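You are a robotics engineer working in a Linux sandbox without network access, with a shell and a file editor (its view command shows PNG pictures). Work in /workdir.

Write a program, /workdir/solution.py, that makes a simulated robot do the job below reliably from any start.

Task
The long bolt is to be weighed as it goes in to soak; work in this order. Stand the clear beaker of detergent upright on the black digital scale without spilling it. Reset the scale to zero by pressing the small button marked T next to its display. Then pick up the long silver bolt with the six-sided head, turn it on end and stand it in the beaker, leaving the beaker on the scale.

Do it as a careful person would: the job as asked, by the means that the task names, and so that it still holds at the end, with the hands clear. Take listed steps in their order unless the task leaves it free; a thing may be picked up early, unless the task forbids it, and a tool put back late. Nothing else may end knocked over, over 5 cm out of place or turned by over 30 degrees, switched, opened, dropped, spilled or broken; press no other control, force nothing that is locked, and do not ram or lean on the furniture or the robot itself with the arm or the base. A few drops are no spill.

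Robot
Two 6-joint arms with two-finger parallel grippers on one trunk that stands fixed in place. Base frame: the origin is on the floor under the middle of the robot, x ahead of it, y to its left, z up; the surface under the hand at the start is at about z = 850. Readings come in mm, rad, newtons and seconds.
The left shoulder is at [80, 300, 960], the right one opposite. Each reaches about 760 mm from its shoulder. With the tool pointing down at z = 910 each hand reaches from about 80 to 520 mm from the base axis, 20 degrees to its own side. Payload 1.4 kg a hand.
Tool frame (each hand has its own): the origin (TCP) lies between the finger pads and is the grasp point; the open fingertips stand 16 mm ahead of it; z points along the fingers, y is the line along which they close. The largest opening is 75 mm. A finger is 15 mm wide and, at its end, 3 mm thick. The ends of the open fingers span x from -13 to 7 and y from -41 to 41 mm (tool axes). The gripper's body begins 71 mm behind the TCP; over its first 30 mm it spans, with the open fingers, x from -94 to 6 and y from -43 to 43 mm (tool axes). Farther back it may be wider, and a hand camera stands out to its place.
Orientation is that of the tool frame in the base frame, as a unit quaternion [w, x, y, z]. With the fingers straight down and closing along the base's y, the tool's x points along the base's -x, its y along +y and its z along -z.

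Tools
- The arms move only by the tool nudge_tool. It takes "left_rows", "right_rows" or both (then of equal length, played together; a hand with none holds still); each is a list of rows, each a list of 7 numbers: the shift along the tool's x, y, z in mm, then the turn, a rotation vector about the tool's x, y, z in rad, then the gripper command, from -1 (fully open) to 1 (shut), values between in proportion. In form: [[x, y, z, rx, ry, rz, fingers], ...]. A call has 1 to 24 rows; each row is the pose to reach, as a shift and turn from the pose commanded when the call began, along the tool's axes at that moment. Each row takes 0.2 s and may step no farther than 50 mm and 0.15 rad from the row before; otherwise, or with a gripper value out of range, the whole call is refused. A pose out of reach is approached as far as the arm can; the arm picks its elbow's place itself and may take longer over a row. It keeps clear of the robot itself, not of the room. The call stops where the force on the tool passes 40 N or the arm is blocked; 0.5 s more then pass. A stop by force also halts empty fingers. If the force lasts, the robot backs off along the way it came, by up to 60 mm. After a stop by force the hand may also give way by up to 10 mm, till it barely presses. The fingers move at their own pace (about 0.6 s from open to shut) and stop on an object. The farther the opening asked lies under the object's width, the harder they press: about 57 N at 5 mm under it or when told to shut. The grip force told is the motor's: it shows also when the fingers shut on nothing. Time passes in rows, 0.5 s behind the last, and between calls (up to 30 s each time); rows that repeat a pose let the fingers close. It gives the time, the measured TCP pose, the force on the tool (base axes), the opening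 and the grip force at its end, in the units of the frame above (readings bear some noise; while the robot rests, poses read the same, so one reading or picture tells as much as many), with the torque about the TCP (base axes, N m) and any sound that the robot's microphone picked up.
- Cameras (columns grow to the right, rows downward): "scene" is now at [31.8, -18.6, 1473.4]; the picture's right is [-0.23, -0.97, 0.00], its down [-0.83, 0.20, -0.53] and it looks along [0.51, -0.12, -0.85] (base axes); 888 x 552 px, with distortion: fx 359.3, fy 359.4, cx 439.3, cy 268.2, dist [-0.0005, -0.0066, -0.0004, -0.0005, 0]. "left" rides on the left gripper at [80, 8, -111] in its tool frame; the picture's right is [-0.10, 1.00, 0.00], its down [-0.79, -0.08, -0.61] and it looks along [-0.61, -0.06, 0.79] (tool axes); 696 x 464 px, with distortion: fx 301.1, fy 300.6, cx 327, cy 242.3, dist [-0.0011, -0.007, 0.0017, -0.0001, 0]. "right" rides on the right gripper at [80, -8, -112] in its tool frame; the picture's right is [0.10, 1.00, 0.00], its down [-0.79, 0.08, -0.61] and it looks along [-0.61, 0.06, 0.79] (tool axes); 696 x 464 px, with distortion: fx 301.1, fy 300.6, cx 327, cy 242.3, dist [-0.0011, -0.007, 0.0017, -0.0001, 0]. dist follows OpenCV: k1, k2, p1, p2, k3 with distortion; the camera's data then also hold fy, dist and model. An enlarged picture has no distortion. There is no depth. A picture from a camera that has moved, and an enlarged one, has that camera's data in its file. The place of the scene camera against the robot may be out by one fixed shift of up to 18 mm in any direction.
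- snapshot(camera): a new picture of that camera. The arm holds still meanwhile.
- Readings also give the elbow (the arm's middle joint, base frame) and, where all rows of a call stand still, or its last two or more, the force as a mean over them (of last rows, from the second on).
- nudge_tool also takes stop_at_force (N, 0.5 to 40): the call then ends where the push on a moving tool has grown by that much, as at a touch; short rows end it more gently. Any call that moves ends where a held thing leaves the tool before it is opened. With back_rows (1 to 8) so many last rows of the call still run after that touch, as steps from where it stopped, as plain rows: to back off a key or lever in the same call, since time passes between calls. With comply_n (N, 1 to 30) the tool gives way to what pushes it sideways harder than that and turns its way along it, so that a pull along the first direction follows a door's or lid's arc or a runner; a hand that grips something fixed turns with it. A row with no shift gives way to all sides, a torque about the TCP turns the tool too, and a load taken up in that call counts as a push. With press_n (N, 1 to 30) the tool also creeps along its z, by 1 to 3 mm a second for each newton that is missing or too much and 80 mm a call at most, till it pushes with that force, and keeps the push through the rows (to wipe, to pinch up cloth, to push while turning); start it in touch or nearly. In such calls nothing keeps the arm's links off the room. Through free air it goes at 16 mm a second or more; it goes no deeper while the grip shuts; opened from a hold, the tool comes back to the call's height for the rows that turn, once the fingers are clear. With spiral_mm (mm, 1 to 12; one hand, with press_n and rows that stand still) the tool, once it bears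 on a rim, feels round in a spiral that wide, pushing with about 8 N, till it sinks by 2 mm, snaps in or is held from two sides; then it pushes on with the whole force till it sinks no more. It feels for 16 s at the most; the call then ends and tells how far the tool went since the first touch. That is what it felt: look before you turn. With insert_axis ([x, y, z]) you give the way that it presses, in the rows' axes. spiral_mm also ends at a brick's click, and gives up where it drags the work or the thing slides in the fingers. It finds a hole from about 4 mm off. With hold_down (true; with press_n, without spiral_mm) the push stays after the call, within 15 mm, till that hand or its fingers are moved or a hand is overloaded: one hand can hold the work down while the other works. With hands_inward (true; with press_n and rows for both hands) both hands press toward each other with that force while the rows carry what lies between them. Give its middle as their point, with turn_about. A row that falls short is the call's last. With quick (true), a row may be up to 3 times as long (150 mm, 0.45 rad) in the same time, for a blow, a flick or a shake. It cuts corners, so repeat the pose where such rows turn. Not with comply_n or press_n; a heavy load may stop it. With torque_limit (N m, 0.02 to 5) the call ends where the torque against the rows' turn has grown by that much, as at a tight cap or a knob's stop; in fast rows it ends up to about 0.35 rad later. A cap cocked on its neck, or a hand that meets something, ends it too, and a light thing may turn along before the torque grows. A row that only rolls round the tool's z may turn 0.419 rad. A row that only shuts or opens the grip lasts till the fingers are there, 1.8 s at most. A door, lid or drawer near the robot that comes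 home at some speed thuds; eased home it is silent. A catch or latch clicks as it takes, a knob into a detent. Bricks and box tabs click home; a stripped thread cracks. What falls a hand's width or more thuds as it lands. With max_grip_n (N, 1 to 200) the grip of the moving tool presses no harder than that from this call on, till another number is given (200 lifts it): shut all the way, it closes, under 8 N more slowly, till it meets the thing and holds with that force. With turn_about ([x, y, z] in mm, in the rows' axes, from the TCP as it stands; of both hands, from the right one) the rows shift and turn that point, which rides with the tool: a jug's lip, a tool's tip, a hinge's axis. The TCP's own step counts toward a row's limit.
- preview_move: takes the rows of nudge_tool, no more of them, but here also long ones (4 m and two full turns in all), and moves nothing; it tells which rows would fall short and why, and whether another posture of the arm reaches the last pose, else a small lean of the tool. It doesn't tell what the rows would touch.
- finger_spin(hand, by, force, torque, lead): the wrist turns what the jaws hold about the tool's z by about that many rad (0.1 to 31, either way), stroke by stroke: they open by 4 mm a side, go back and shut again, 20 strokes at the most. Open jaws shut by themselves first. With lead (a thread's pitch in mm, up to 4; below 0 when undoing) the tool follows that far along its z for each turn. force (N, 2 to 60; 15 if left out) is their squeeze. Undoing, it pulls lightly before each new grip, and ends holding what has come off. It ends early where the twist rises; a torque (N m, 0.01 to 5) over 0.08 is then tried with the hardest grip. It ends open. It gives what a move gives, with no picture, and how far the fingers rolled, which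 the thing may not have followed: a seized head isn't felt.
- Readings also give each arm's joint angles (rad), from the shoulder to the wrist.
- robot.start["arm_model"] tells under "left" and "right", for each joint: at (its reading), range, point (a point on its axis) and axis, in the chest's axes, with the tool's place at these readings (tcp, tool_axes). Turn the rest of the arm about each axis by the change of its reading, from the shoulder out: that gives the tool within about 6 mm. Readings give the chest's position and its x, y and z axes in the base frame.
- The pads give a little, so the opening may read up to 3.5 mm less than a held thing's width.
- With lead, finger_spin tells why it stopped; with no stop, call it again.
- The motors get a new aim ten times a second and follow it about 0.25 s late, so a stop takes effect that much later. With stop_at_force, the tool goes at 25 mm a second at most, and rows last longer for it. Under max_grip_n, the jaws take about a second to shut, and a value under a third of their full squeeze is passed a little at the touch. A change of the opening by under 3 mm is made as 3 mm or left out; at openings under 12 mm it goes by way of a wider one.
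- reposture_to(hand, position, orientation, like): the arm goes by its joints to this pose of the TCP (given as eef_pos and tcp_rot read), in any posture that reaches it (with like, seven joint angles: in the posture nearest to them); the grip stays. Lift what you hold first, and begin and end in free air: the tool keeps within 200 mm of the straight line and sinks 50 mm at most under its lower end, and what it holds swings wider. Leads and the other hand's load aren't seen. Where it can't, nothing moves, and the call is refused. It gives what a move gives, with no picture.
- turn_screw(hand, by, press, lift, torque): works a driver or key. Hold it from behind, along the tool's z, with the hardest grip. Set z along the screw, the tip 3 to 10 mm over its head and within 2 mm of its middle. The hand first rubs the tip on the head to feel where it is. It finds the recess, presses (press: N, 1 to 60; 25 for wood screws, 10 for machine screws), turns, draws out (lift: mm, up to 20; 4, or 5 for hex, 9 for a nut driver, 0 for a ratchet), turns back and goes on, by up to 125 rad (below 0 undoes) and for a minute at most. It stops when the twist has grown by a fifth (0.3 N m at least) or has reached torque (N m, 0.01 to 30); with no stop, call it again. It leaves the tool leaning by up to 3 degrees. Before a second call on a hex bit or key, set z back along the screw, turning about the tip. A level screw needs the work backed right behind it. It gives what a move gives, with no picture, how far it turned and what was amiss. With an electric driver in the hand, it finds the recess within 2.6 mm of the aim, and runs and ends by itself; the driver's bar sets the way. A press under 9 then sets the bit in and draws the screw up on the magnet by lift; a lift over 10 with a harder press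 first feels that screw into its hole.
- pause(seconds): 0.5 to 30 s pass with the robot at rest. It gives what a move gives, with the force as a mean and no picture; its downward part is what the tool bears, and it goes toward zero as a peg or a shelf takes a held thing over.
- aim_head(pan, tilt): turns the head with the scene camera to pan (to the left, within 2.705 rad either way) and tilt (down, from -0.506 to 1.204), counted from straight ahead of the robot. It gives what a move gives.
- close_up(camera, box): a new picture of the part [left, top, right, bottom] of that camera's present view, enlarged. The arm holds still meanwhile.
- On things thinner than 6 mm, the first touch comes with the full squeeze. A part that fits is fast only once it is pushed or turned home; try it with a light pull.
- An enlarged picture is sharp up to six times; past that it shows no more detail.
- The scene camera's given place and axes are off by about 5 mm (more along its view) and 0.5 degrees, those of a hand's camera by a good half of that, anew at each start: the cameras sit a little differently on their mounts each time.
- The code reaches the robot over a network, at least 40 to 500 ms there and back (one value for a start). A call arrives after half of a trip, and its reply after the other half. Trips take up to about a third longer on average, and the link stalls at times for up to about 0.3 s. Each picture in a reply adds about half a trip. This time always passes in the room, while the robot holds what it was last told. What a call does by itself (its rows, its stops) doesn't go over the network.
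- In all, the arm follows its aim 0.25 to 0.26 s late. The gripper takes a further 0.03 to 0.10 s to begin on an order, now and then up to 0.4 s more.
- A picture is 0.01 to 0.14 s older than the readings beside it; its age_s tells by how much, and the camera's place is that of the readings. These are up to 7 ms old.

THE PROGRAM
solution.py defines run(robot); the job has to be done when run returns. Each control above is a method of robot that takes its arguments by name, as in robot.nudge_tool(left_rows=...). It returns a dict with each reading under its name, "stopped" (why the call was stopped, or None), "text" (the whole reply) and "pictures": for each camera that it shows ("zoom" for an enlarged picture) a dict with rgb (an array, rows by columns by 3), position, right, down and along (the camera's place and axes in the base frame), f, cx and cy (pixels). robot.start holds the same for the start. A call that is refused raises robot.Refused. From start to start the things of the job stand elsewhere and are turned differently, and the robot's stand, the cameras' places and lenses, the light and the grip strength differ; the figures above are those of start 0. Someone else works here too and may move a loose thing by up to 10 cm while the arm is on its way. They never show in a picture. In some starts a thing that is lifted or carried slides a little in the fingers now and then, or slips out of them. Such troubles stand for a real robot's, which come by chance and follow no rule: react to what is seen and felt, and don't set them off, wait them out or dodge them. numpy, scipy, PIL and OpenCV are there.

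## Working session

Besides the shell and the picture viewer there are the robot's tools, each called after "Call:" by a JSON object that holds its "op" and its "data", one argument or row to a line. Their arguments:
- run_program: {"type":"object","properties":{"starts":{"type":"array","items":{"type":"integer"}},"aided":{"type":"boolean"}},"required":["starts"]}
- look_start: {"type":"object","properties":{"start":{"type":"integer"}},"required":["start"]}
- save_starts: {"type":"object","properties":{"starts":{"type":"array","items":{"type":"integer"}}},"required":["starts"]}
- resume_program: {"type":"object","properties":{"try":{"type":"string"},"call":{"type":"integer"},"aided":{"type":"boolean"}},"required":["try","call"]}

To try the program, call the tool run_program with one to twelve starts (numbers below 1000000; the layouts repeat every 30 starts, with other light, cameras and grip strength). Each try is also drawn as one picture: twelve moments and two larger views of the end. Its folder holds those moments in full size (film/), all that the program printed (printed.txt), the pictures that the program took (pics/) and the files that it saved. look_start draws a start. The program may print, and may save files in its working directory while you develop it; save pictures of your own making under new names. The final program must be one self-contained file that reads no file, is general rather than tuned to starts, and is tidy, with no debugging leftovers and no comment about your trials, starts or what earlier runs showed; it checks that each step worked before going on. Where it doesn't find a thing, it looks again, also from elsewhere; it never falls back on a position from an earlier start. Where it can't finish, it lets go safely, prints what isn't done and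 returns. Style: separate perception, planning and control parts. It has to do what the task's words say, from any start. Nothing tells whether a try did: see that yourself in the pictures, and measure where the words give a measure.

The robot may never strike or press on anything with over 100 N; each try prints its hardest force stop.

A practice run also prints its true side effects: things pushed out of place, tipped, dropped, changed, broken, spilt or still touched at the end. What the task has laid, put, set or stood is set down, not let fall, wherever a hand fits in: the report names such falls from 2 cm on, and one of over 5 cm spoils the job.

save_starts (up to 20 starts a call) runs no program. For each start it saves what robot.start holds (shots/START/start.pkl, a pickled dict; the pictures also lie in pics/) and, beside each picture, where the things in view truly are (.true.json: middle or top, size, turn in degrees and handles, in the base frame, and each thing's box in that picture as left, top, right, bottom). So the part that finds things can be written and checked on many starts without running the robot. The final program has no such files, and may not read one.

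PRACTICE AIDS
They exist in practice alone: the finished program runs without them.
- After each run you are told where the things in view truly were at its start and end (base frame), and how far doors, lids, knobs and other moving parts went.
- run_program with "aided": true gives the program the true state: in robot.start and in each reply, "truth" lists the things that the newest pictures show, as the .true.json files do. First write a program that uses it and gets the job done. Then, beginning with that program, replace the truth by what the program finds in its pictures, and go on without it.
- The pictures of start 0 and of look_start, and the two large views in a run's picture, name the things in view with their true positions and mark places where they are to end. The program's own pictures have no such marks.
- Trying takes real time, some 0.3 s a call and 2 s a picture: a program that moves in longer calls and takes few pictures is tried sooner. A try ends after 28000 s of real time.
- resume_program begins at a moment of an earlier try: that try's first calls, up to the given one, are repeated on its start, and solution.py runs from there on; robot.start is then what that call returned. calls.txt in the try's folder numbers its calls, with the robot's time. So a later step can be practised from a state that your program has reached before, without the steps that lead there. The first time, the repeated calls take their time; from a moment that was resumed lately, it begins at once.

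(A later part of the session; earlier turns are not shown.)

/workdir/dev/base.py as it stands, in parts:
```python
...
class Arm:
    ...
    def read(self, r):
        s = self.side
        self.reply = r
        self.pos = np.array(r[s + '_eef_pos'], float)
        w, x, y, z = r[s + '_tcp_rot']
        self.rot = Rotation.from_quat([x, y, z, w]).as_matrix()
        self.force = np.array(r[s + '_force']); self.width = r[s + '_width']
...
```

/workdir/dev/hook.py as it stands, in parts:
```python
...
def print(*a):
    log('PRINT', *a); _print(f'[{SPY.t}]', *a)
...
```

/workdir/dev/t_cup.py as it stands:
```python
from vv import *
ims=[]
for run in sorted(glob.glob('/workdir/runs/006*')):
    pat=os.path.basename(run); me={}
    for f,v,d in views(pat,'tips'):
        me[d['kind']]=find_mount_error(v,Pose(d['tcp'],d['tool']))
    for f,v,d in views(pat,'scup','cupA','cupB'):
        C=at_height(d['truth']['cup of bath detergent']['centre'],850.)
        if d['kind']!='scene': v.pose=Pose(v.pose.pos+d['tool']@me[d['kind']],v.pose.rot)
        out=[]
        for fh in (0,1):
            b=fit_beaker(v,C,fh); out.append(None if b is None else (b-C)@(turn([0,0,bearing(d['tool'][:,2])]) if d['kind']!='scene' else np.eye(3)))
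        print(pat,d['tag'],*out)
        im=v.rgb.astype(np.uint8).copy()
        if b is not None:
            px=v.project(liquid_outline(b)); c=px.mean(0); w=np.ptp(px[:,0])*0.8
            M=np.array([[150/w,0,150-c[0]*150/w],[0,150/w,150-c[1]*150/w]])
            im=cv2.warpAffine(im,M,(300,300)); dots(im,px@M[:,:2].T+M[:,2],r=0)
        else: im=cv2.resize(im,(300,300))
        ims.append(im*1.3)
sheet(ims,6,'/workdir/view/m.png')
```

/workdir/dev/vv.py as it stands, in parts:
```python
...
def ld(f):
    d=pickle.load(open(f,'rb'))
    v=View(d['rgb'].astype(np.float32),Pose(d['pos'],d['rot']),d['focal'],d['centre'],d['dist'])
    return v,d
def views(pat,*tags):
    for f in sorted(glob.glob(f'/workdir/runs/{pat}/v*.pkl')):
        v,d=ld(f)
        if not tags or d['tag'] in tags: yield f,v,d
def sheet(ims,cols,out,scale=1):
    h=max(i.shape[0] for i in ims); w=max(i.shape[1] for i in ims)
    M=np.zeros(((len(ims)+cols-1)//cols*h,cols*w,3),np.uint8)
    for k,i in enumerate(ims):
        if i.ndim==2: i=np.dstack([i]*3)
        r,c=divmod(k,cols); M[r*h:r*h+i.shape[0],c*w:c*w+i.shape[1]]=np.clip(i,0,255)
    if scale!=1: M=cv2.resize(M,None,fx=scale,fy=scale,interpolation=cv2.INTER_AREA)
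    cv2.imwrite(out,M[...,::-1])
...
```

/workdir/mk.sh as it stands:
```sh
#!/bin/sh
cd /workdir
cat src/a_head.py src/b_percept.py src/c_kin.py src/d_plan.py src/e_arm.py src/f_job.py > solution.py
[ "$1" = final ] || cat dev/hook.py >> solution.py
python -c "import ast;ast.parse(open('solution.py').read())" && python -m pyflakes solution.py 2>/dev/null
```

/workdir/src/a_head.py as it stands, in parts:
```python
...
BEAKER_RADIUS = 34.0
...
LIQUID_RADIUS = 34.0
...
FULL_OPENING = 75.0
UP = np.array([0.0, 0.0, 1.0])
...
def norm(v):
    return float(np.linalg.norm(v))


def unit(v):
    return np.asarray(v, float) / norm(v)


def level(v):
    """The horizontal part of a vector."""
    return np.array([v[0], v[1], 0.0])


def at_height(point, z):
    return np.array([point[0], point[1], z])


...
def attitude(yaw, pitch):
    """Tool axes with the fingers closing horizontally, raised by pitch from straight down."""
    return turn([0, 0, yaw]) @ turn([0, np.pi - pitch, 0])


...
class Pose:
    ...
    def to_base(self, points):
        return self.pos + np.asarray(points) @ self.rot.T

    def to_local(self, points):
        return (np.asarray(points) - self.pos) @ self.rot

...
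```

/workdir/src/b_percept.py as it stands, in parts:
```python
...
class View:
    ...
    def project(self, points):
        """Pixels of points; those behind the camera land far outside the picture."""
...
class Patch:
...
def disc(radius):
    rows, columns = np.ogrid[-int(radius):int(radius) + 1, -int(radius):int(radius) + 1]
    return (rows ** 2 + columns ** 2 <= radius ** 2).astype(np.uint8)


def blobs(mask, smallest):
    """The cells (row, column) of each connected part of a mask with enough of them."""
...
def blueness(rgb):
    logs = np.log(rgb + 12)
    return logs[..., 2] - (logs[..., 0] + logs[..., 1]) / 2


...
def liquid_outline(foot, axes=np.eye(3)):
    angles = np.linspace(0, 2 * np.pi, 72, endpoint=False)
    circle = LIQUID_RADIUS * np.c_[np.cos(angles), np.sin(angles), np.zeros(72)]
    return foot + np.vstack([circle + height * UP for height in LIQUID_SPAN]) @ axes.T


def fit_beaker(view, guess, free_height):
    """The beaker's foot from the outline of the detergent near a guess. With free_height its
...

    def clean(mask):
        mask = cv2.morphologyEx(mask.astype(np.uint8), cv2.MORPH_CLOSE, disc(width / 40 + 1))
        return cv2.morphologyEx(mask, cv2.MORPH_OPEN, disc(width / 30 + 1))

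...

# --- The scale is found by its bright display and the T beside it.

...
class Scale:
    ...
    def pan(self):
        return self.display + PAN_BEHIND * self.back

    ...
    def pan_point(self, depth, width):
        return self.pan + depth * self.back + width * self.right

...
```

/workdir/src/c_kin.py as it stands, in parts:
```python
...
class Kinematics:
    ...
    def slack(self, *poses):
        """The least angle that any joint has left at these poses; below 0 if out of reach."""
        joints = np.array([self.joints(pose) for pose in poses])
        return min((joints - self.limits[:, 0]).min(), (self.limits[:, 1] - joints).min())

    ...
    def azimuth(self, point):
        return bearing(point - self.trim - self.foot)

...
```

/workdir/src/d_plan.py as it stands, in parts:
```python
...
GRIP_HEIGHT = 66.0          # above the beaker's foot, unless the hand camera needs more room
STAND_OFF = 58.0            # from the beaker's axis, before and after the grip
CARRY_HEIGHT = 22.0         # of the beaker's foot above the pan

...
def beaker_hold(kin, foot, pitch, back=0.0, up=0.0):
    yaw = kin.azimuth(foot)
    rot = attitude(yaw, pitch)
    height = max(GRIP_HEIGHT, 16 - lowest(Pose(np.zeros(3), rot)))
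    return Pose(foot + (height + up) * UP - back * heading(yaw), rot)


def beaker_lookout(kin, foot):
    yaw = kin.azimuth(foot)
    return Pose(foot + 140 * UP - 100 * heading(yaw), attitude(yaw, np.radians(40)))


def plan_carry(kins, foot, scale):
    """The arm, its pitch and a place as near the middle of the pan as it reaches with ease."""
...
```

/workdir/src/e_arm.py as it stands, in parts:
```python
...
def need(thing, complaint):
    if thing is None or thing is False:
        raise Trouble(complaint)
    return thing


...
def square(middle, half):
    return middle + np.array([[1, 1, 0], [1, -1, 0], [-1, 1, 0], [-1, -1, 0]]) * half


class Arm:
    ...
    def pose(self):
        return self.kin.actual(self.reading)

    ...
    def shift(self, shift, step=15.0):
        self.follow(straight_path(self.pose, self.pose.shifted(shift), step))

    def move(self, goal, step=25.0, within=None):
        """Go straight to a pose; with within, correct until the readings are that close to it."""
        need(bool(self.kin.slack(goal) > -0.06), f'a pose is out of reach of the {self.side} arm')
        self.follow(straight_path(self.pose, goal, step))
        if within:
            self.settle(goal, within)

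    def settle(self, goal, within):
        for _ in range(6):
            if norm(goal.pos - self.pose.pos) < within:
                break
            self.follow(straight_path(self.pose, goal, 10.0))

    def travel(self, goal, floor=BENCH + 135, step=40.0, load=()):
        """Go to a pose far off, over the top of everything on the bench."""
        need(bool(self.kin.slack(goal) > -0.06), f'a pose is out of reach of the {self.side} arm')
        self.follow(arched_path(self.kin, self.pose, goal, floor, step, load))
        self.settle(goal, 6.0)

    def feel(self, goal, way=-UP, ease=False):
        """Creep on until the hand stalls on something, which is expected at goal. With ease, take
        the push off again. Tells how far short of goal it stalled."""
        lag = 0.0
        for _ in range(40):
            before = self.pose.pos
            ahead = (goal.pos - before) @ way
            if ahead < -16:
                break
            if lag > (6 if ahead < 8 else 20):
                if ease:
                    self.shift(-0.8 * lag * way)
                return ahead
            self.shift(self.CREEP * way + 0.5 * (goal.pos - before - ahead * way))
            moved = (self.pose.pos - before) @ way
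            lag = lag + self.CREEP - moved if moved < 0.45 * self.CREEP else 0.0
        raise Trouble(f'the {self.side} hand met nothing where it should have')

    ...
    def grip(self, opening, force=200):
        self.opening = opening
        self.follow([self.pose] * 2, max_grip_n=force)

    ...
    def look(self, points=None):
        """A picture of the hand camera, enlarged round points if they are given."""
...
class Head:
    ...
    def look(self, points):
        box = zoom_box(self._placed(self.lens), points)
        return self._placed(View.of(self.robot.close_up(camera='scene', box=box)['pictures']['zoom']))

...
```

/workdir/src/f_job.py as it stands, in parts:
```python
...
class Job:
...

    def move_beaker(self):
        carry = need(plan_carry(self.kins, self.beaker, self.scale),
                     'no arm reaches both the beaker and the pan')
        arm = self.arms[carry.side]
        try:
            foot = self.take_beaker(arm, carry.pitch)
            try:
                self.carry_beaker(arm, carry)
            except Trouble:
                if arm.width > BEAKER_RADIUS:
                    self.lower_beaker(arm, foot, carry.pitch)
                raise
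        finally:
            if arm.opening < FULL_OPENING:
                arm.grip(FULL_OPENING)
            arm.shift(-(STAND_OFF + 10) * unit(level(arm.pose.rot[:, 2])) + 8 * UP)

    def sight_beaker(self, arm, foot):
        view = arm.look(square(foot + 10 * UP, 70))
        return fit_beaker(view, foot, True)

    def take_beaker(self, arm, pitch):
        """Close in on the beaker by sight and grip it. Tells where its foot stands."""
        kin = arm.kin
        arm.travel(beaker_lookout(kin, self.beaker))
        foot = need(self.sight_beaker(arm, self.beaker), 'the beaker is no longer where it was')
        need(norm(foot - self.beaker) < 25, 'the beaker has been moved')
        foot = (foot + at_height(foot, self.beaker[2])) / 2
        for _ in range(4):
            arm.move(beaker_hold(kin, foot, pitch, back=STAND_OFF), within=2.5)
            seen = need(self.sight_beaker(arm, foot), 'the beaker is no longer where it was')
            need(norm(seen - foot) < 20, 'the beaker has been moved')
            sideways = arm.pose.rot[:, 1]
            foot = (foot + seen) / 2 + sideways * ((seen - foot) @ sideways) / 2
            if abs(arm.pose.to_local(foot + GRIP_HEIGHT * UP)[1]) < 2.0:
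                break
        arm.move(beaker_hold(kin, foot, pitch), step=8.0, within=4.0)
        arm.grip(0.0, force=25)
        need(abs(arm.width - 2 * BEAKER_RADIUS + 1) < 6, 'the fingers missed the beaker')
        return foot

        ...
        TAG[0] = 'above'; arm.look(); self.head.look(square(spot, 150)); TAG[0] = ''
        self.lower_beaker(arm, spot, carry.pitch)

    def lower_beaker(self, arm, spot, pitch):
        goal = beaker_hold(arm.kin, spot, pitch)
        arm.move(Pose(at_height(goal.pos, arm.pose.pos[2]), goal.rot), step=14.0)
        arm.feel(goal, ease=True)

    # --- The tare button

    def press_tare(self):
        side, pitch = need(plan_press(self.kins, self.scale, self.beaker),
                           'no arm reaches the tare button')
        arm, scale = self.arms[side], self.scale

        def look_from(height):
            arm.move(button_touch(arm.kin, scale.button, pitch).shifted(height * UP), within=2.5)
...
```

```bash
cd /workdir; head -110 runs/007_start3/log.txt | cut -c1-170; tail -2 runs/007_start3/log.txt
```

```text
      TRUTH cup [448.0, 102.0, 897.0] yaw -70.0 tilt 0 [850.0, 945.0]
      TRUTH bolt [411.0, -99.0, 856.0] yaw 102.0 tilt 0 [850.0, 862.0]
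      TRUTH scale [660.0, 20.0, 859.0] yaw -90.0 tilt 0 [850.0, 868.0]
   #1 1.8 l 5r [393.  301.2 925.8] p2 F [-2.5 -0.2 -3.2] w 74.9 0.0 shift<clear_hands  
   #2 4.5 l 9r [ 415.   355.5 1063. ] p46 F [ 1.4 -1.9  0.9] w 74.9 0.1 travel<park<clear_hands  
   #3 7.0 l 8r [ 377.8  415.5 1157.2] p86 F [ 2.9 -2.6  2.9] w 74.9 0.0 travel<park<clear_hands  
   #4 8.0 l 1r [ 378.2  416.7 1150.4] p86 F [-0.6 -0.5  1.5] w 74.9 0.1 settle<travel<park  
   #5 9.9 r 5r [ 395.4 -296.7  922.4] p1 F [ 0.9 -0.1 -2.3] w 74.9 0.0 shift<clear_hands  
   #6 12.7 r 9r [ 415.3 -351.5 1061.9] p46 F [0.1 0.6 0.6] w 74.9 0.1 travel<park<clear_hands  
   #7 15.2 r 8r [ 377.  -415.6 1156.7] p87 F [1.8 0.6 2.3] w 74.9 0.0 travel<park<clear_hands  
   #8 16.3 r 1r [ 377.6 -416.1 1152.4] p86 F [0.6 1.5 1.4] w 74.9 0.0 settle<travel<park  
   v011 scene calibrate
 = level_camera (rot[-0.5 -0.   0.4], -12.71)
   v012 scene overview
   v013 scene see_scale
 = find_scale Scale(btn [576.1 -35.7 871. ] zero None)
 = reads_zero True
   v014 left calibrate_camera
 = find_mount_error [ 0.9 -1.1 -2.4]
   #15 25.6 l 16r [ 432.6  100.7 1004.2] p20 F [-2.5  2.5 -2.5] w 74.9 0.1 travel<calibrate_joints<<genexpr>  
   v016 left calibrate_joints
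 = level_camera (rot[-0.8 -2.1 -1.9], -1.05)
   v017 left calibrate_joints
 = find_scale Scale(btn [577.5 -39.1 871. ] zero None)
   #18 30.9 l 15r [ 382.2  414.8 1149.8] p85 F [ 3.3 -0.7  3.5] w 74.9 0.1 travel<park<calibrate  
   v019 scene see_scale
 = find_scale Scale(btn [576.1 -35.7 871. ] zero None)
 = reads_zero True
   v020 right calibrate_camera
 = find_mount_error [ 0.   7.6 -3.4]
   #21 36.3 r 16r [ 423.   -80.3 1006.1] p21 F [-6.1 -3.9 -3.9] w 74.9 0.0 travel<calibrate_joints<<genexpr>  
   v022 right calibrate_joints
 = level_camera (rot[-0.  -1.6  0.2], -3.09)
   v023 right calibrate_joints
 = find_scale Scale(btn [579.  -34.8 871. ] zero None)
   #24 41.7 r 15r [ 383.6 -412.3 1149.3] p85 F [2.7 1.3 2.6] w 74.9 0.0 travel<park<calibrate  
   #25 42.9 r 1r [ 379.4 -417.2 1150.2] p86 F [2.8 0.6 2.1] w 74.9 0.0 settle<travel<park  
   v026 scene see_scale
 = find_scale Scale(btn [576.1 -35.7 871. ] zero None)
 = reads_zero True
   v027 scene overview
   v028 scene locate_beaker
 = fit_beaker [451.   99.3 850. ]
 = plan_carry Carry(left p62 0 0)
   #29 48.5 l 13r [363.1 145.1 988.1] p41 F [-0.4  1.6 -0.8] w 74.9 0.1 travel<take_beaker<move_beaker  
   v030 left sight_beaker
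 = fit_beaker [451.3  99.6 849.3]
   #31 51.2 l 6r [401.3 123.3 920.7] p62 F [ 1.  -0.2  3.3] w 74.9 0.1 move<take_beaker<move_beaker  
   #32 52.3 l 1r [398.8 124.6 915.6] p62 F [-0.3  0.1  1. ] w 74.9 0.0 settle<move<take_beaker  
   v033 left sight_beaker
 = fit_beaker [451.  101.9 851.1]
   #34 54.0 l 1r [398.8 128.2 913.3] p62 F [ 3.  -3.2  0.3] w 74.9 0.0 move<take_beaker<move_beaker  
   #35 55.1 l 1r [399.  129.1 913.2] p62 F [ 0.9 -0.7 -3.6] w 74.9 0.0 settle<move<take_beaker  
   #36 56.2 l 1r [397.7 128.2 913.8] p61 F [-2.9  1.4 -3. ] w 74.9 0.1 settle<move<take_beaker  
   #37 57.4 l 1r [399.8 129.  916.1] p62 F [ 0.7  0.6 -0.8] w 74.9 0.0 settle<move<take_beaker  
   v038 left sight_beaker
 = fit_beaker [450.4 101.8 851.6]
   #39 60.9 l 10r [451.8 100.8 923.9] p63 F [-2.5  2.2  1.3] w 74.9 0.2 move<take_beaker<move_beaker  
   #40 62.0 l 1r [452.3 100.2 919.1] p62 F [-0.8  0.4  0.4] w 74.9 0.1 settle<move<take_beaker  
   #41 63.7 l 2r [453.  100.4 918.9] p63 F [-3.1  2.2  0.7] w 67.8 21.9 grip<take_beaker<move_beaker  
      TRUTH cup [448.0, 101.0, 898.0] yaw -70.0 tilt 1 [850.0, 946.0]
   #42 66.0 l 7r [446.7 102.9 934.3] p59 F [ 1.  -0.6 -4.7] w 67.8 22.5 move<carry_beaker<move_beaker  
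      TRUTH cup [441.0, 105.0, 912.0] yaw -71.0 tilt 4 [861.0, 963.0]
   #43 67.9 l 5r [449.3 102.1 953.4] p62 F [ 0.1 -0.4 -3.4] w 67.8 22.2 settle<move<carry_beaker  
      TRUTH cup [444.0, 103.0, 931.0] yaw -71.0 tilt 1 [883.0, 979.0]
   #44 69.0 l 1r [452.4 101.4 957.7] p63 F [-0.8  0.7 -3. ] w 67.8 21.7 settle<move<carry_beaker  
      TRUTH cup [447.0, 102.0, 935.0] yaw -71.0 tilt 1 [887.0, 983.0]
   v045 left lifted
   #46 72.4 l 10r [568.6  57.3 975.6] p64 F [-6.   2.5 -2.8] w 67.8 21.0 move<carry_beaker<move_beaker  
      TRUTH cup [564.0, 56.0, 953.0] yaw -69.0 tilt 2 [904.0, 1002.0]
   #47 75.3 l 10r [683.   14.6 985. ] p64 F [-4.9  1.3  0.3] w 67.8 21.0 move<carry_beaker<move_beaker  
      TRUTH cup [679.0, 13.0, 961.0] yaw -68.0 tilt 1 [912.0, 1010.0]
   #48 77.2 l 5r [681.6  19.6 955.9] p62 F [-2.   0.5 -0.5] w 67.8 22.2 settle<move<carry_beaker  
      TRUTH cup [677.0, 19.0, 931.0] yaw -68.0 tilt 1 [883.0, 980.0]
   v049 left above
   v050 scene above
   #51 79.6 l 1r [680.5  19.4 952.4] p62 F [-3.7  1.1 -2.6] w 67.8 22.2 move<lower_beaker<carry_beaker  
      TRUTH cup [676.0, 20.0, 928.0] yaw -68.0 tilt 1 [879.0, 977.0]
   #52 80.7 l 1r [679.7  19.9 948.7] p61 F [ 2.9 -0.7  0.7] w 67.8 22.0 shift<feel<lower_beaker  
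      TRUTH cup [675.0, 20.0, 924.0] yaw -68.0 tilt 2 [876.0, 973.0]
   #53 81.8 l 1r [679.8  19.7 946.6] p62 F [ 1.6 -0.4  0.2] w 67.8 22.0 shift<feel<lower_beaker  
      TRUTH cup [675.0, 20.0, 922.0] yaw -68.0 tilt 2 [873.0, 971.0]
   #54 82.9 l 1r [680.8  19.2 946.2] p62 F [ 0.3 -0.7  0. ] w 67.8 21.7 shift<feel<lower_beaker  
      TRUTH cup [676.0, 20.0, 922.0] yaw -68.0 tilt 1 [874.0, 971.0]
   #55 84.0 l 1r [681.   19.3 942.1] p62 F [ 1.2 -0.1 -0.7] w 67.8 21.9 shift<feel<lower_beaker  
      TRUTH cup [676.0, 19.0, 918.0] yaw -68.0 tilt 1 [870.0, 967.0]
   #56 85.0 l 1r [681.7  18.3 940.2] p62 F [-0.2 -0.2 -0.3] w 67.8 21.8 shift<feel<lower_beaker  
      TRUTH cup [678.0, 19.0, 916.0] yaw -68.0 tilt 1 [868.0, 964.0]
   #57 86.1 l 1r [684.4  16.9 940.4] p64 F [ 7.2 -3.1  1.3] w 67.8 21.7 shift<feel<lower_beaker  
      TRUTH cup [681.0, 17.0, 916.0] yaw -68.0 tilt 1 [868.0, 964.0]
   #58 87.2 l 1r [683.6  16.4 940.2] p64 F [-2.7  0.5  0.6] w 67.8 21.4 shift<feel<lower_beaker  
      TRUTH cup [681.0, 17.0, 916.0] yaw -68.0 tilt 2 [868.0, 965.0]
   #59 88.3 l 1r [683.9  17.5 940.4] p64 F [-0.6  0.4 -2.2] w 67.8 21.6 shift<feel<lower_beaker  
      TRUTH cup [680.0, 18.0, 916.0] yaw -68.0 tilt 1 [868.0, 965.0]
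   #60 89.6 l 2r [683.9  17.8 940.3] p64 F [ 2.9 -0.9 -0.6] w 74.9 0.1 grip<move_beaker  
      TRUTH cup [681.0, 18.0, 915.0] yaw -68.0 tilt 0 [868.0, 963.0]
   #61 91.9 l 7r [622.   46.1 943.7] p63 F [ 6.3 -4.4 -0.8] w 74.9 0.1 shift<move_beaker  
   #62 94.6 l 9r [ 564.8  226.7 1137.8] p79 F [ 4.1 -0.2  1.1] w 74.9 0.0 travel<park<clear_hands  
   #63 97.1 l 8r [ 376.4  418.  1155.4] p87 F [ 2.7 -1.1  3.4] w 74.9 0.1 travel<park<clear_hands  
   #64 98.2 l 1r [ 377.4  416.9 1149.7] p86 F [-1.9  2.   1.4] w 74.9 0.1 settle<travel<park  
   v065 scene see_scale
 = find_scale Scale(btn [576.1 -35.7 871. ] zero None)
 = reads_zero False
   v066 scene overview
   v067 scene locate_beaker
 = fit_beaker None
   v070 scene overview
   v071 scene locate_beaker
 = fit_beaker None
   v074 scene overview
left bend [ 0.   0.   0.  -2.2 -0.4 -1.8] trim [-8.9  3.3  1.6] mount [ 0.9 -1.1 -2.4]
right bend [ 0.   0.   0.  -1.4  0.7 -0.5] trim [-7.2 -1.5 -1.4] mount [ 0.   7.6 -3.4]
```

View /workdir/runs/007_start3/film.png

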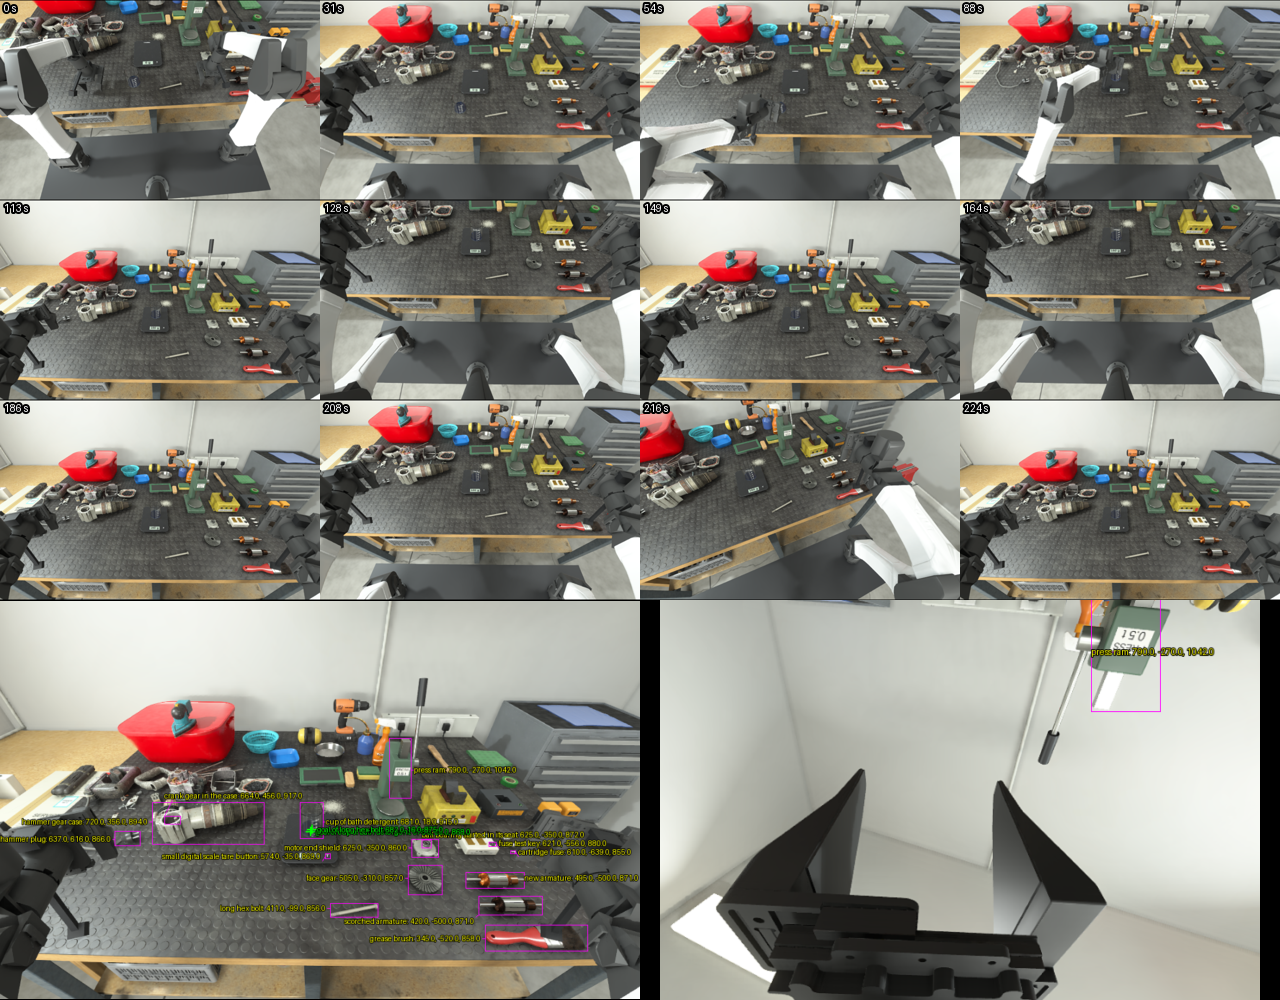

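```bash
cd /workdir/dev; python - <<'E'
from vv import *
r='/workdir/runs/007_start3/'
ims=[ld(r+f'v{n:03d}.pkl')[0].rgb for n in (30,33,45,49,50,65,66,67)]
v=ld(r+'v067.pkl')[0]; b=blueness(v.rgb); ims.append((b-np.median(b))*600+60)
sheet(ims,3,'/workdir/view/m.png',0.6)
E
```

```text
(no output)
```

View /workdir/view/m.png

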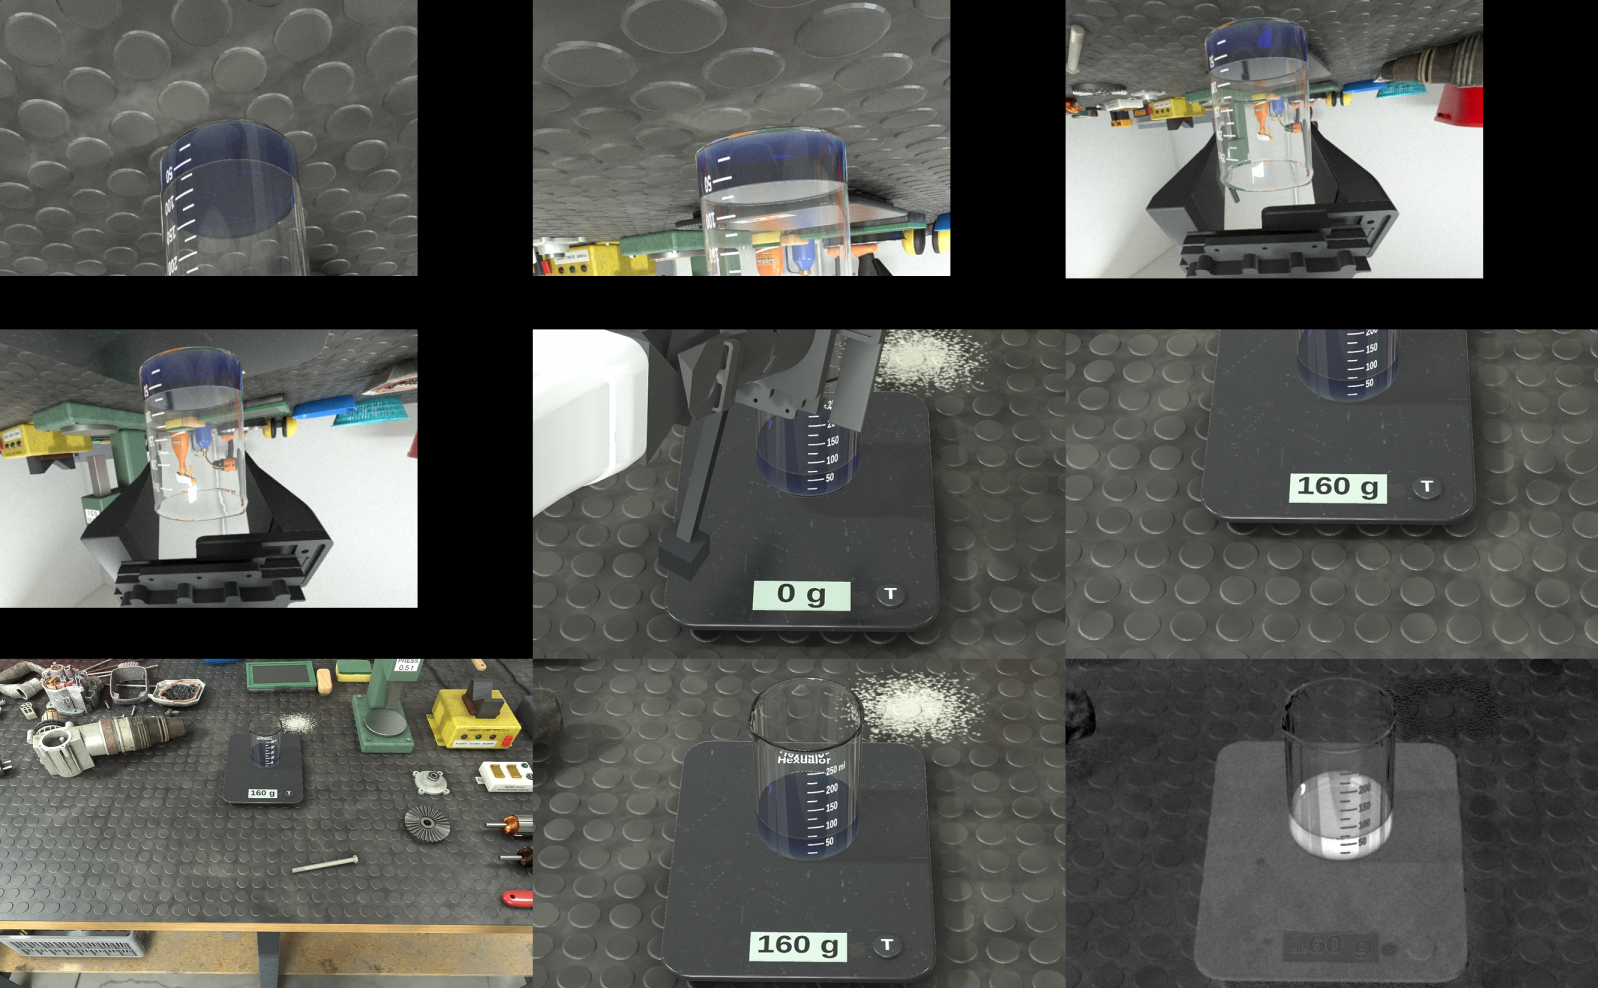

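```bash
cd /workdir; python - <<'E'
b=open('src/b_percept.py').read()
old=b[b.index("    def clean(mask):"):b.index("# --- The scale is found")]
new='''    peak = np.percentile(blue, 97)
    fits = []
    for threshold in peak * np.array([0.25, 0.35, 0.45, 0.55]) if peak > 0.12 else ():
        mask = cv2.morphologyEx(np.uint8(blue > threshold), cv2.MORPH_CLOSE, disc(width / 40 + 1))
        mask = cv2.morphologyEx(mask, cv2.MORPH_OPEN, disc(width / 30 + 1))
        parts = [cells for cells in blobs(mask, 0.04 * area) if len(cells) < 1.6 * area]
        parts = sorted(parts, key=len)[-3:]
        for cells in (*parts, *map(np.vstack, itertools.combinations(parts, 2))):
            extent = ((cells[:, ::-1] + corner) @ directions.T).max(0) + 0.5

            def misfit(shift):
                foot = guess + shift * [1, 1, free_height]
                reach = (view.project(liquid_outline(foot)) @ directions.T).max(0)
                return (reach - extent) * 2 * LIQUID_RADIUS / width

            fit = least_squares(misfit, least_squares(misfit, np.zeros(3)).x, loss='soft_l1',
                                f_scale=0.5)
            error = np.percentile(np.abs(fit.fun), 80)
            if len(cells) > 0.15 * area and error < 3.0 and abs(fit.x[2]) < 30:
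                fits.append((error + 2 * threshold / peak, tuple(guess + fit.x * [1, 1, free_height])))
    return np.array(min(fits)[1]) if fits else None


'''
b=b.replace(old,new)
open('src/b_percept.py','w').write(b)
E
cd dev; python t_cup.py | cut -c1-80; python - <<'E'
from vv import *
for f,v,d in views('007*','locate_beaker','sight_beaker','lifted','above'):
    if int(f[-7:-4])>90: break
    t=d['truth']['cup of bath detergent']; C=at_height(t['centre'],t['centre'][2]-47.5); t0=time.time()
    b=fit_beaker(v,C+[5,5,0],d['kind']!='scene'); print(f[-8:],d['tag'],b if b is None else b-C,round(time.time()-t0,2))
E
```

```text
006_start1 scup [-1.8  9.1  0. ] [ 0.   9.8 -2.1]
006_start1 cupA [-6.4 -0.3  0. ] [-3.1 -0.4 -2.8]
006_start1 cupB [-15.9  -0.    0. ] [-2.1 -0.3 -5.8]
006_start13 scup [ 7.9 -4.1  0. ] [ 4.2 -5.7  5.1]
006_start13 cupA None [  2.6   0.6 -13.7]
006_start13 cupB None [  6.3   0.9 -20.1]
006_start19 scup [-4.4 -5.1  0. ] [-3.6 -4.8 -1.3]
006_start19 cupA [16.5 -8.8  0. ] [-2.6 -8.3 13.8]
006_start19 cupB None [-6.6 -6.1 16.1]
006_start2 scup [21.2  6.3  0. ] [12.2  2.2 11.8]
006_start2 cupA [20.3 -4.6  0. ] [-2.7 -2.9 16.7]
006_start2 cupB None [-4.8 -0.4 15.7]
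006_start21 scup [28.1  7.1  0. ] [11.6  1.2 18.2]
006_start21 cupA [ 2.2 -1.7  0. ] [-2.  -1.4  3. ]
006_start21 cupB [ 1.4 -1.4  0. ] [-1.  -1.3  0.9]
006_start7 scup [3.4 6.3 0. ] [ 8.7  9.2 -8.3]
006_start7 cupA [12.4 -5.   0. ] [-0.2 -3.5  9.9]
006_start7 cupB None [-0.6 -2.9 10.5]
v028.pkl locate_beaker [ 3.2 -2.7  0. ] 0.11
v030.pkl sight_beaker [ 2.  -1.7  0.9] 0.07
v033.pkl sight_beaker [2.3 0.3 1.6] 0.13
v038.pkl sight_beaker [ 2.2 -0.1  1.9] 0.14
v045.pkl lifted [2.3 0.5 2.9] 0.16
v049.pkl above [1.2 2.1 4.5] 0.23
v050.pkl above [ 1.3 -1.8  0. ] 0.08
v067.pkl locate_beaker [ 3.3 -2.8  0. ] 0.09
v071.pkl locate_beaker [ 4.8 -3.5  0. ] 0.09
v075.pkl locate_beaker [ 2.9 -1.8  0. ] 0.1
v079.pkl locate_beaker [ 5.1 -2.9  0. ] 0.09
v083.pkl locate_beaker [ 2.4 -2.6  0. ] 0.12
v088.pkl locate_beaker [ 3.6 -2.8  0. ] 0.1
```

```bash
cd /workdir; python - <<'E'
f=open('src/f_job.py').read()
old=f[f.index("    def move_beaker(self):"):f.index("    # --- The tare button")]
new='''    def move_beaker(self):
        carry = need(plan_carry(self.kins, self.beaker, self.scale),
                     'no arm reaches both the beaker and the pan')
        arm = self.arms[carry.side]
        foot = self.close_in_on_beaker(arm, carry.pitch)
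        try:
            arm.move(beaker_hold(arm.kin, foot, carry.pitch), step=8.0, within=4.0)
            arm.grip(0.0, force=25)
            need(abs(arm.width - 2 * BEAKER_RADIUS) < 6, 'the fingers missed the beaker')
            held = arm.pose.to_local(foot)
            try:
                self.carry_beaker(arm, held, carry.pitch,
                                  self.scale.pan_point(carry.depth, carry.width))
            except Trouble:
                if arm.width > BEAKER_RADIUS:
                    self.carry_beaker(arm, held, carry.pitch, foot)
                raise
        finally:
            arm.grip(FULL_OPENING)
            arm.shift(-(STAND_OFF + 10) * unit(level(arm.pose.rot[:, 2])) + 12 * UP)

    @staticmethod
    def sight_beaker(arm, foot):
        return fit_beaker(arm.look(square(foot + 10 * UP, 70)), foot, True)

    def close_in_on_beaker(self, arm, pitch):
        """Line the open hand up before the beaker by sight. Tells where its foot stands."""
        arm.travel(beaker_lookout(arm.kin, self.beaker))
        foot = need(self.sight_beaker(arm, self.beaker), 'the beaker is no longer where it was')
        need(norm(foot - self.beaker) < 25, 'the beaker has been moved')
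        for _ in range(4):
            arm.move(beaker_hold(arm.kin, foot, pitch, back=STAND_OFF), within=3.0)
            seen = need(self.sight_beaker(arm, foot), 'the beaker is no longer where it was')
            need(norm(seen - foot) < 20, 'the beaker has been moved')
            sideways = arm.pose.rot[:, 1]
            foot = (foot + seen) / 2 + sideways * ((seen - foot) @ sideways) / 2
            if abs(arm.pose.to_local(foot + GRIP_HEIGHT * UP)[1]) < 2.0:
                break
        return foot

    def carry_beaker(self, arm, held, pitch, spot):
        """Take the beaker, whose foot is at held in the tool frame, to a spot and set it down.
        Stage by stage, the hand camera checks where it sits in the fingers."""
        def pose_for(foot):
            rot = attitude(arm.kin.azimuth(foot), pitch)
            return Pose(foot - rot @ held, rot)

        height = self.scale.pan[2] + CARRY_HEIGHT
        start = at_height(arm.pose.to_base(held), height)
        stages = int(np.ceil(norm(level(spot - start)) / 90))
        for stage in np.linspace(start, at_height(spot, height), stages + 1):
            arm.move(pose_for(stage), step=12.0, within=6.0)
            need(arm.width > BEAKER_RADIUS, 'the beaker has left the fingers')
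            seen = self.sight_beaker(arm, arm.pose.to_base(held))
            if seen is not None and norm(arm.pose.to_local(seen) - held) > 5:
                held = arm.pose.to_local(seen) * [1, 0, 1]
                arm.settle(pose_for(stage), 6.0)
        arm.settle(pose_for(at_height(spot, height)), 4.0)
        arm.feel(pose_for(spot), early=14.0, ease=True)

'''
f=f.replace(old,new)
open('src/f_job.py','w').write(f)
e=open('src/e_arm.py').read()
e=e.replace("    if thing is None or thing is False:","    if thing is None or (isinstance(thing, (bool, np.bool_)) and not thing):")
e=e.replace("def feel(self, goal, way=-UP, ease=False):","def feel(self, goal, way=-UP, early=8.0, ease=False):").replace("6 if ahead < 8 else 20","6 if ahead < early else 20")
e=e.replace("need(bool(self.kin.slack(goal) > -0.06),","need(self.kin.slack(goal) > -0.06,")
open('src/e_arm.py','w').write(e)
d=open('src/d_plan.py').read()
d=d.replace("CARRY_HEIGHT = 22.0","CARRY_HEIGHT = 24.0")
open('src/d_plan.py','w').write(d)
E
./mk.sh
```

```text
(no output)
```

Call:
{"op": "run_program", "data": {
  "starts": [3],
  "aided": true
}}

```text
start 3: the program ran to its end; ended at 215 s after 143 calls; force stops 0; side effects: none; picture: runs/008_start3/film.png
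truly, at the start (base frame, mm): cup of bath detergent middle [448.0, 102.0, 897.0], turned -70.0 degrees; small digital scale pan top [678.0, 20.0, 868.0], turned -90.0 degrees; small digital scale tare button middle [574.0, -35.0, 869.0], slid to -0.0 (shut 0.0, open 2.0); long hex bolt middle [411.0, -99.0, 856.0], turned 102.0 degrees; face gear middle [505.0, -310.0, 857.0], turned -90.0 degrees; scorched armature middle [420.0, -500.0, 871.0], turned -90.0 degrees; new armature middle [495.0, -500.0, 871.0], turned -90.0 degrees; ball bearing started in its seat middle [625.0, -350.0, 872.0], slid to 0.0 (shut 0.0, open 6.0); motor end shield middle [625.0, -350.0, 860.0], turned -90.0 degrees; grease brush middle [345.0, -520.0, 858.0], turned -90.0 degrees; crank gear in the case middle [664.0, 456.0, 917.0], turned to -0.0 degrees (shut 0.0, open 360.0); hammer gear case middle [720.0, 356.0, 894.0], turned -67.0 degrees; fuse test key middle [621.0, -556.0, 880.0], slid to -0.0 (shut 0.0, open 2.0); small digital scale middle [660.0, 20.0, 859.0], turned -90.0 degrees; hammer plug middle [637.0, 616.0, 866.0], turned -60.0 degrees; cartridge fuse middle [610.0, -639.0, 855.0], turned -90.0 degrees
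truly, at the end (base frame, mm): cup of bath detergent middle [680.0, 17.0, 915.0], turned -68.0 degrees; small digital scale pan top [678.0, 20.0, 868.0], turned -90.0 degrees; small digital scale tare button middle [574.0, -35.0, 869.0], slid to -0.0 (shut 0.0, open 2.0); long hex bolt middle [687.0, 21.0, 934.0], turned -95.0 degrees; scorched armature middle [420.0, -500.0, 871.0], turned -90.0 degrees; grease brush middle [345.0, -520.0, 858.0], turned -90.0 degrees; new armature middle [495.0, -500.0, 871.0], turned -90.0 degrees; face gear middle [505.0, -310.0, 857.0], turned -90.0 degrees; crank gear in the case middle [664.0, 456.0, 917.0], turned to -0.0 degrees (shut 0.0, open 360.0); ball bearing started in its seat middle [625.0, -350.0, 872.0], slid to 0.0 (shut 0.0, open 6.0); motor end shield middle [625.0, -350.0, 860.0], turned -90.0 degrees; fuse test key middle [621.0, -556.0, 880.0], slid to -0.0 (shut 0.0, open 2.0); hammer gear case middle [720.0, 356.0, 894.0], turned -67.0 degrees; hammer plug middle [637.0, 616.0, 866.0], turned -60.0 degrees; cartridge fuse middle [610.0, -639.0, 855.0], turned -90.0 degrees; press ram middle [790.0, -270.0, 1042.0], slid to 0.0 (shut 0.0, open 32.0)
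truly, parts that move: small digital scale tare button slides from 0 (shut) to 2 (open) mm: -0 at the start, -0 to 1.6 on the way, -0 at the end; ball bearing started in its seat slides from 0 (shut) to 6 (open) mm: 0 at the start, 0 to 0 on the way, 0 at the end; crank gear in the case turns from 0 (shut) to 360 (open) degrees: -0 at the start, -0 to -0 on the way, -0 at the end; fuse test key slides from 0 (shut) to 2 (open) mm: -0 at the start, -0 to -0 on the way, -0 at the end; hammer armature turns from 0 (shut) to 360 (open) degrees: -0 at the start, -0 to -0 on the way, -0 at the end; armature tester switch turns from -9 (shut) to 9 (open) degrees: -9 at the start, -9 to -9 on the way, -9 at the end; press ram slides from 0 (shut) to 32 (open) mm: 0 at the start, 0 to 0 on the way, 0 at the end; bit case lid turns from 0 (shut) to 170 (open) degrees: -0 at the start, -0 to -0 on the way, -0 at the end
end 212.0 143
```

```bash
cd /workdir; sed -n '/^   #41 /,$p' runs/008_start3/log.txt | grep -v "travel<park" | cut -c1-130 | sed 's/ F \[[^]]*\]//' | awk '/TRUTH/{printf "%s", " |T" substr($0,12); next}{printf "\n%s",$0}' | sed 's/  */ /g'; cd dev;  python vv.py '008*' 3 0.6 take_bolt show hover seated final
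```

```text
(no output)
```

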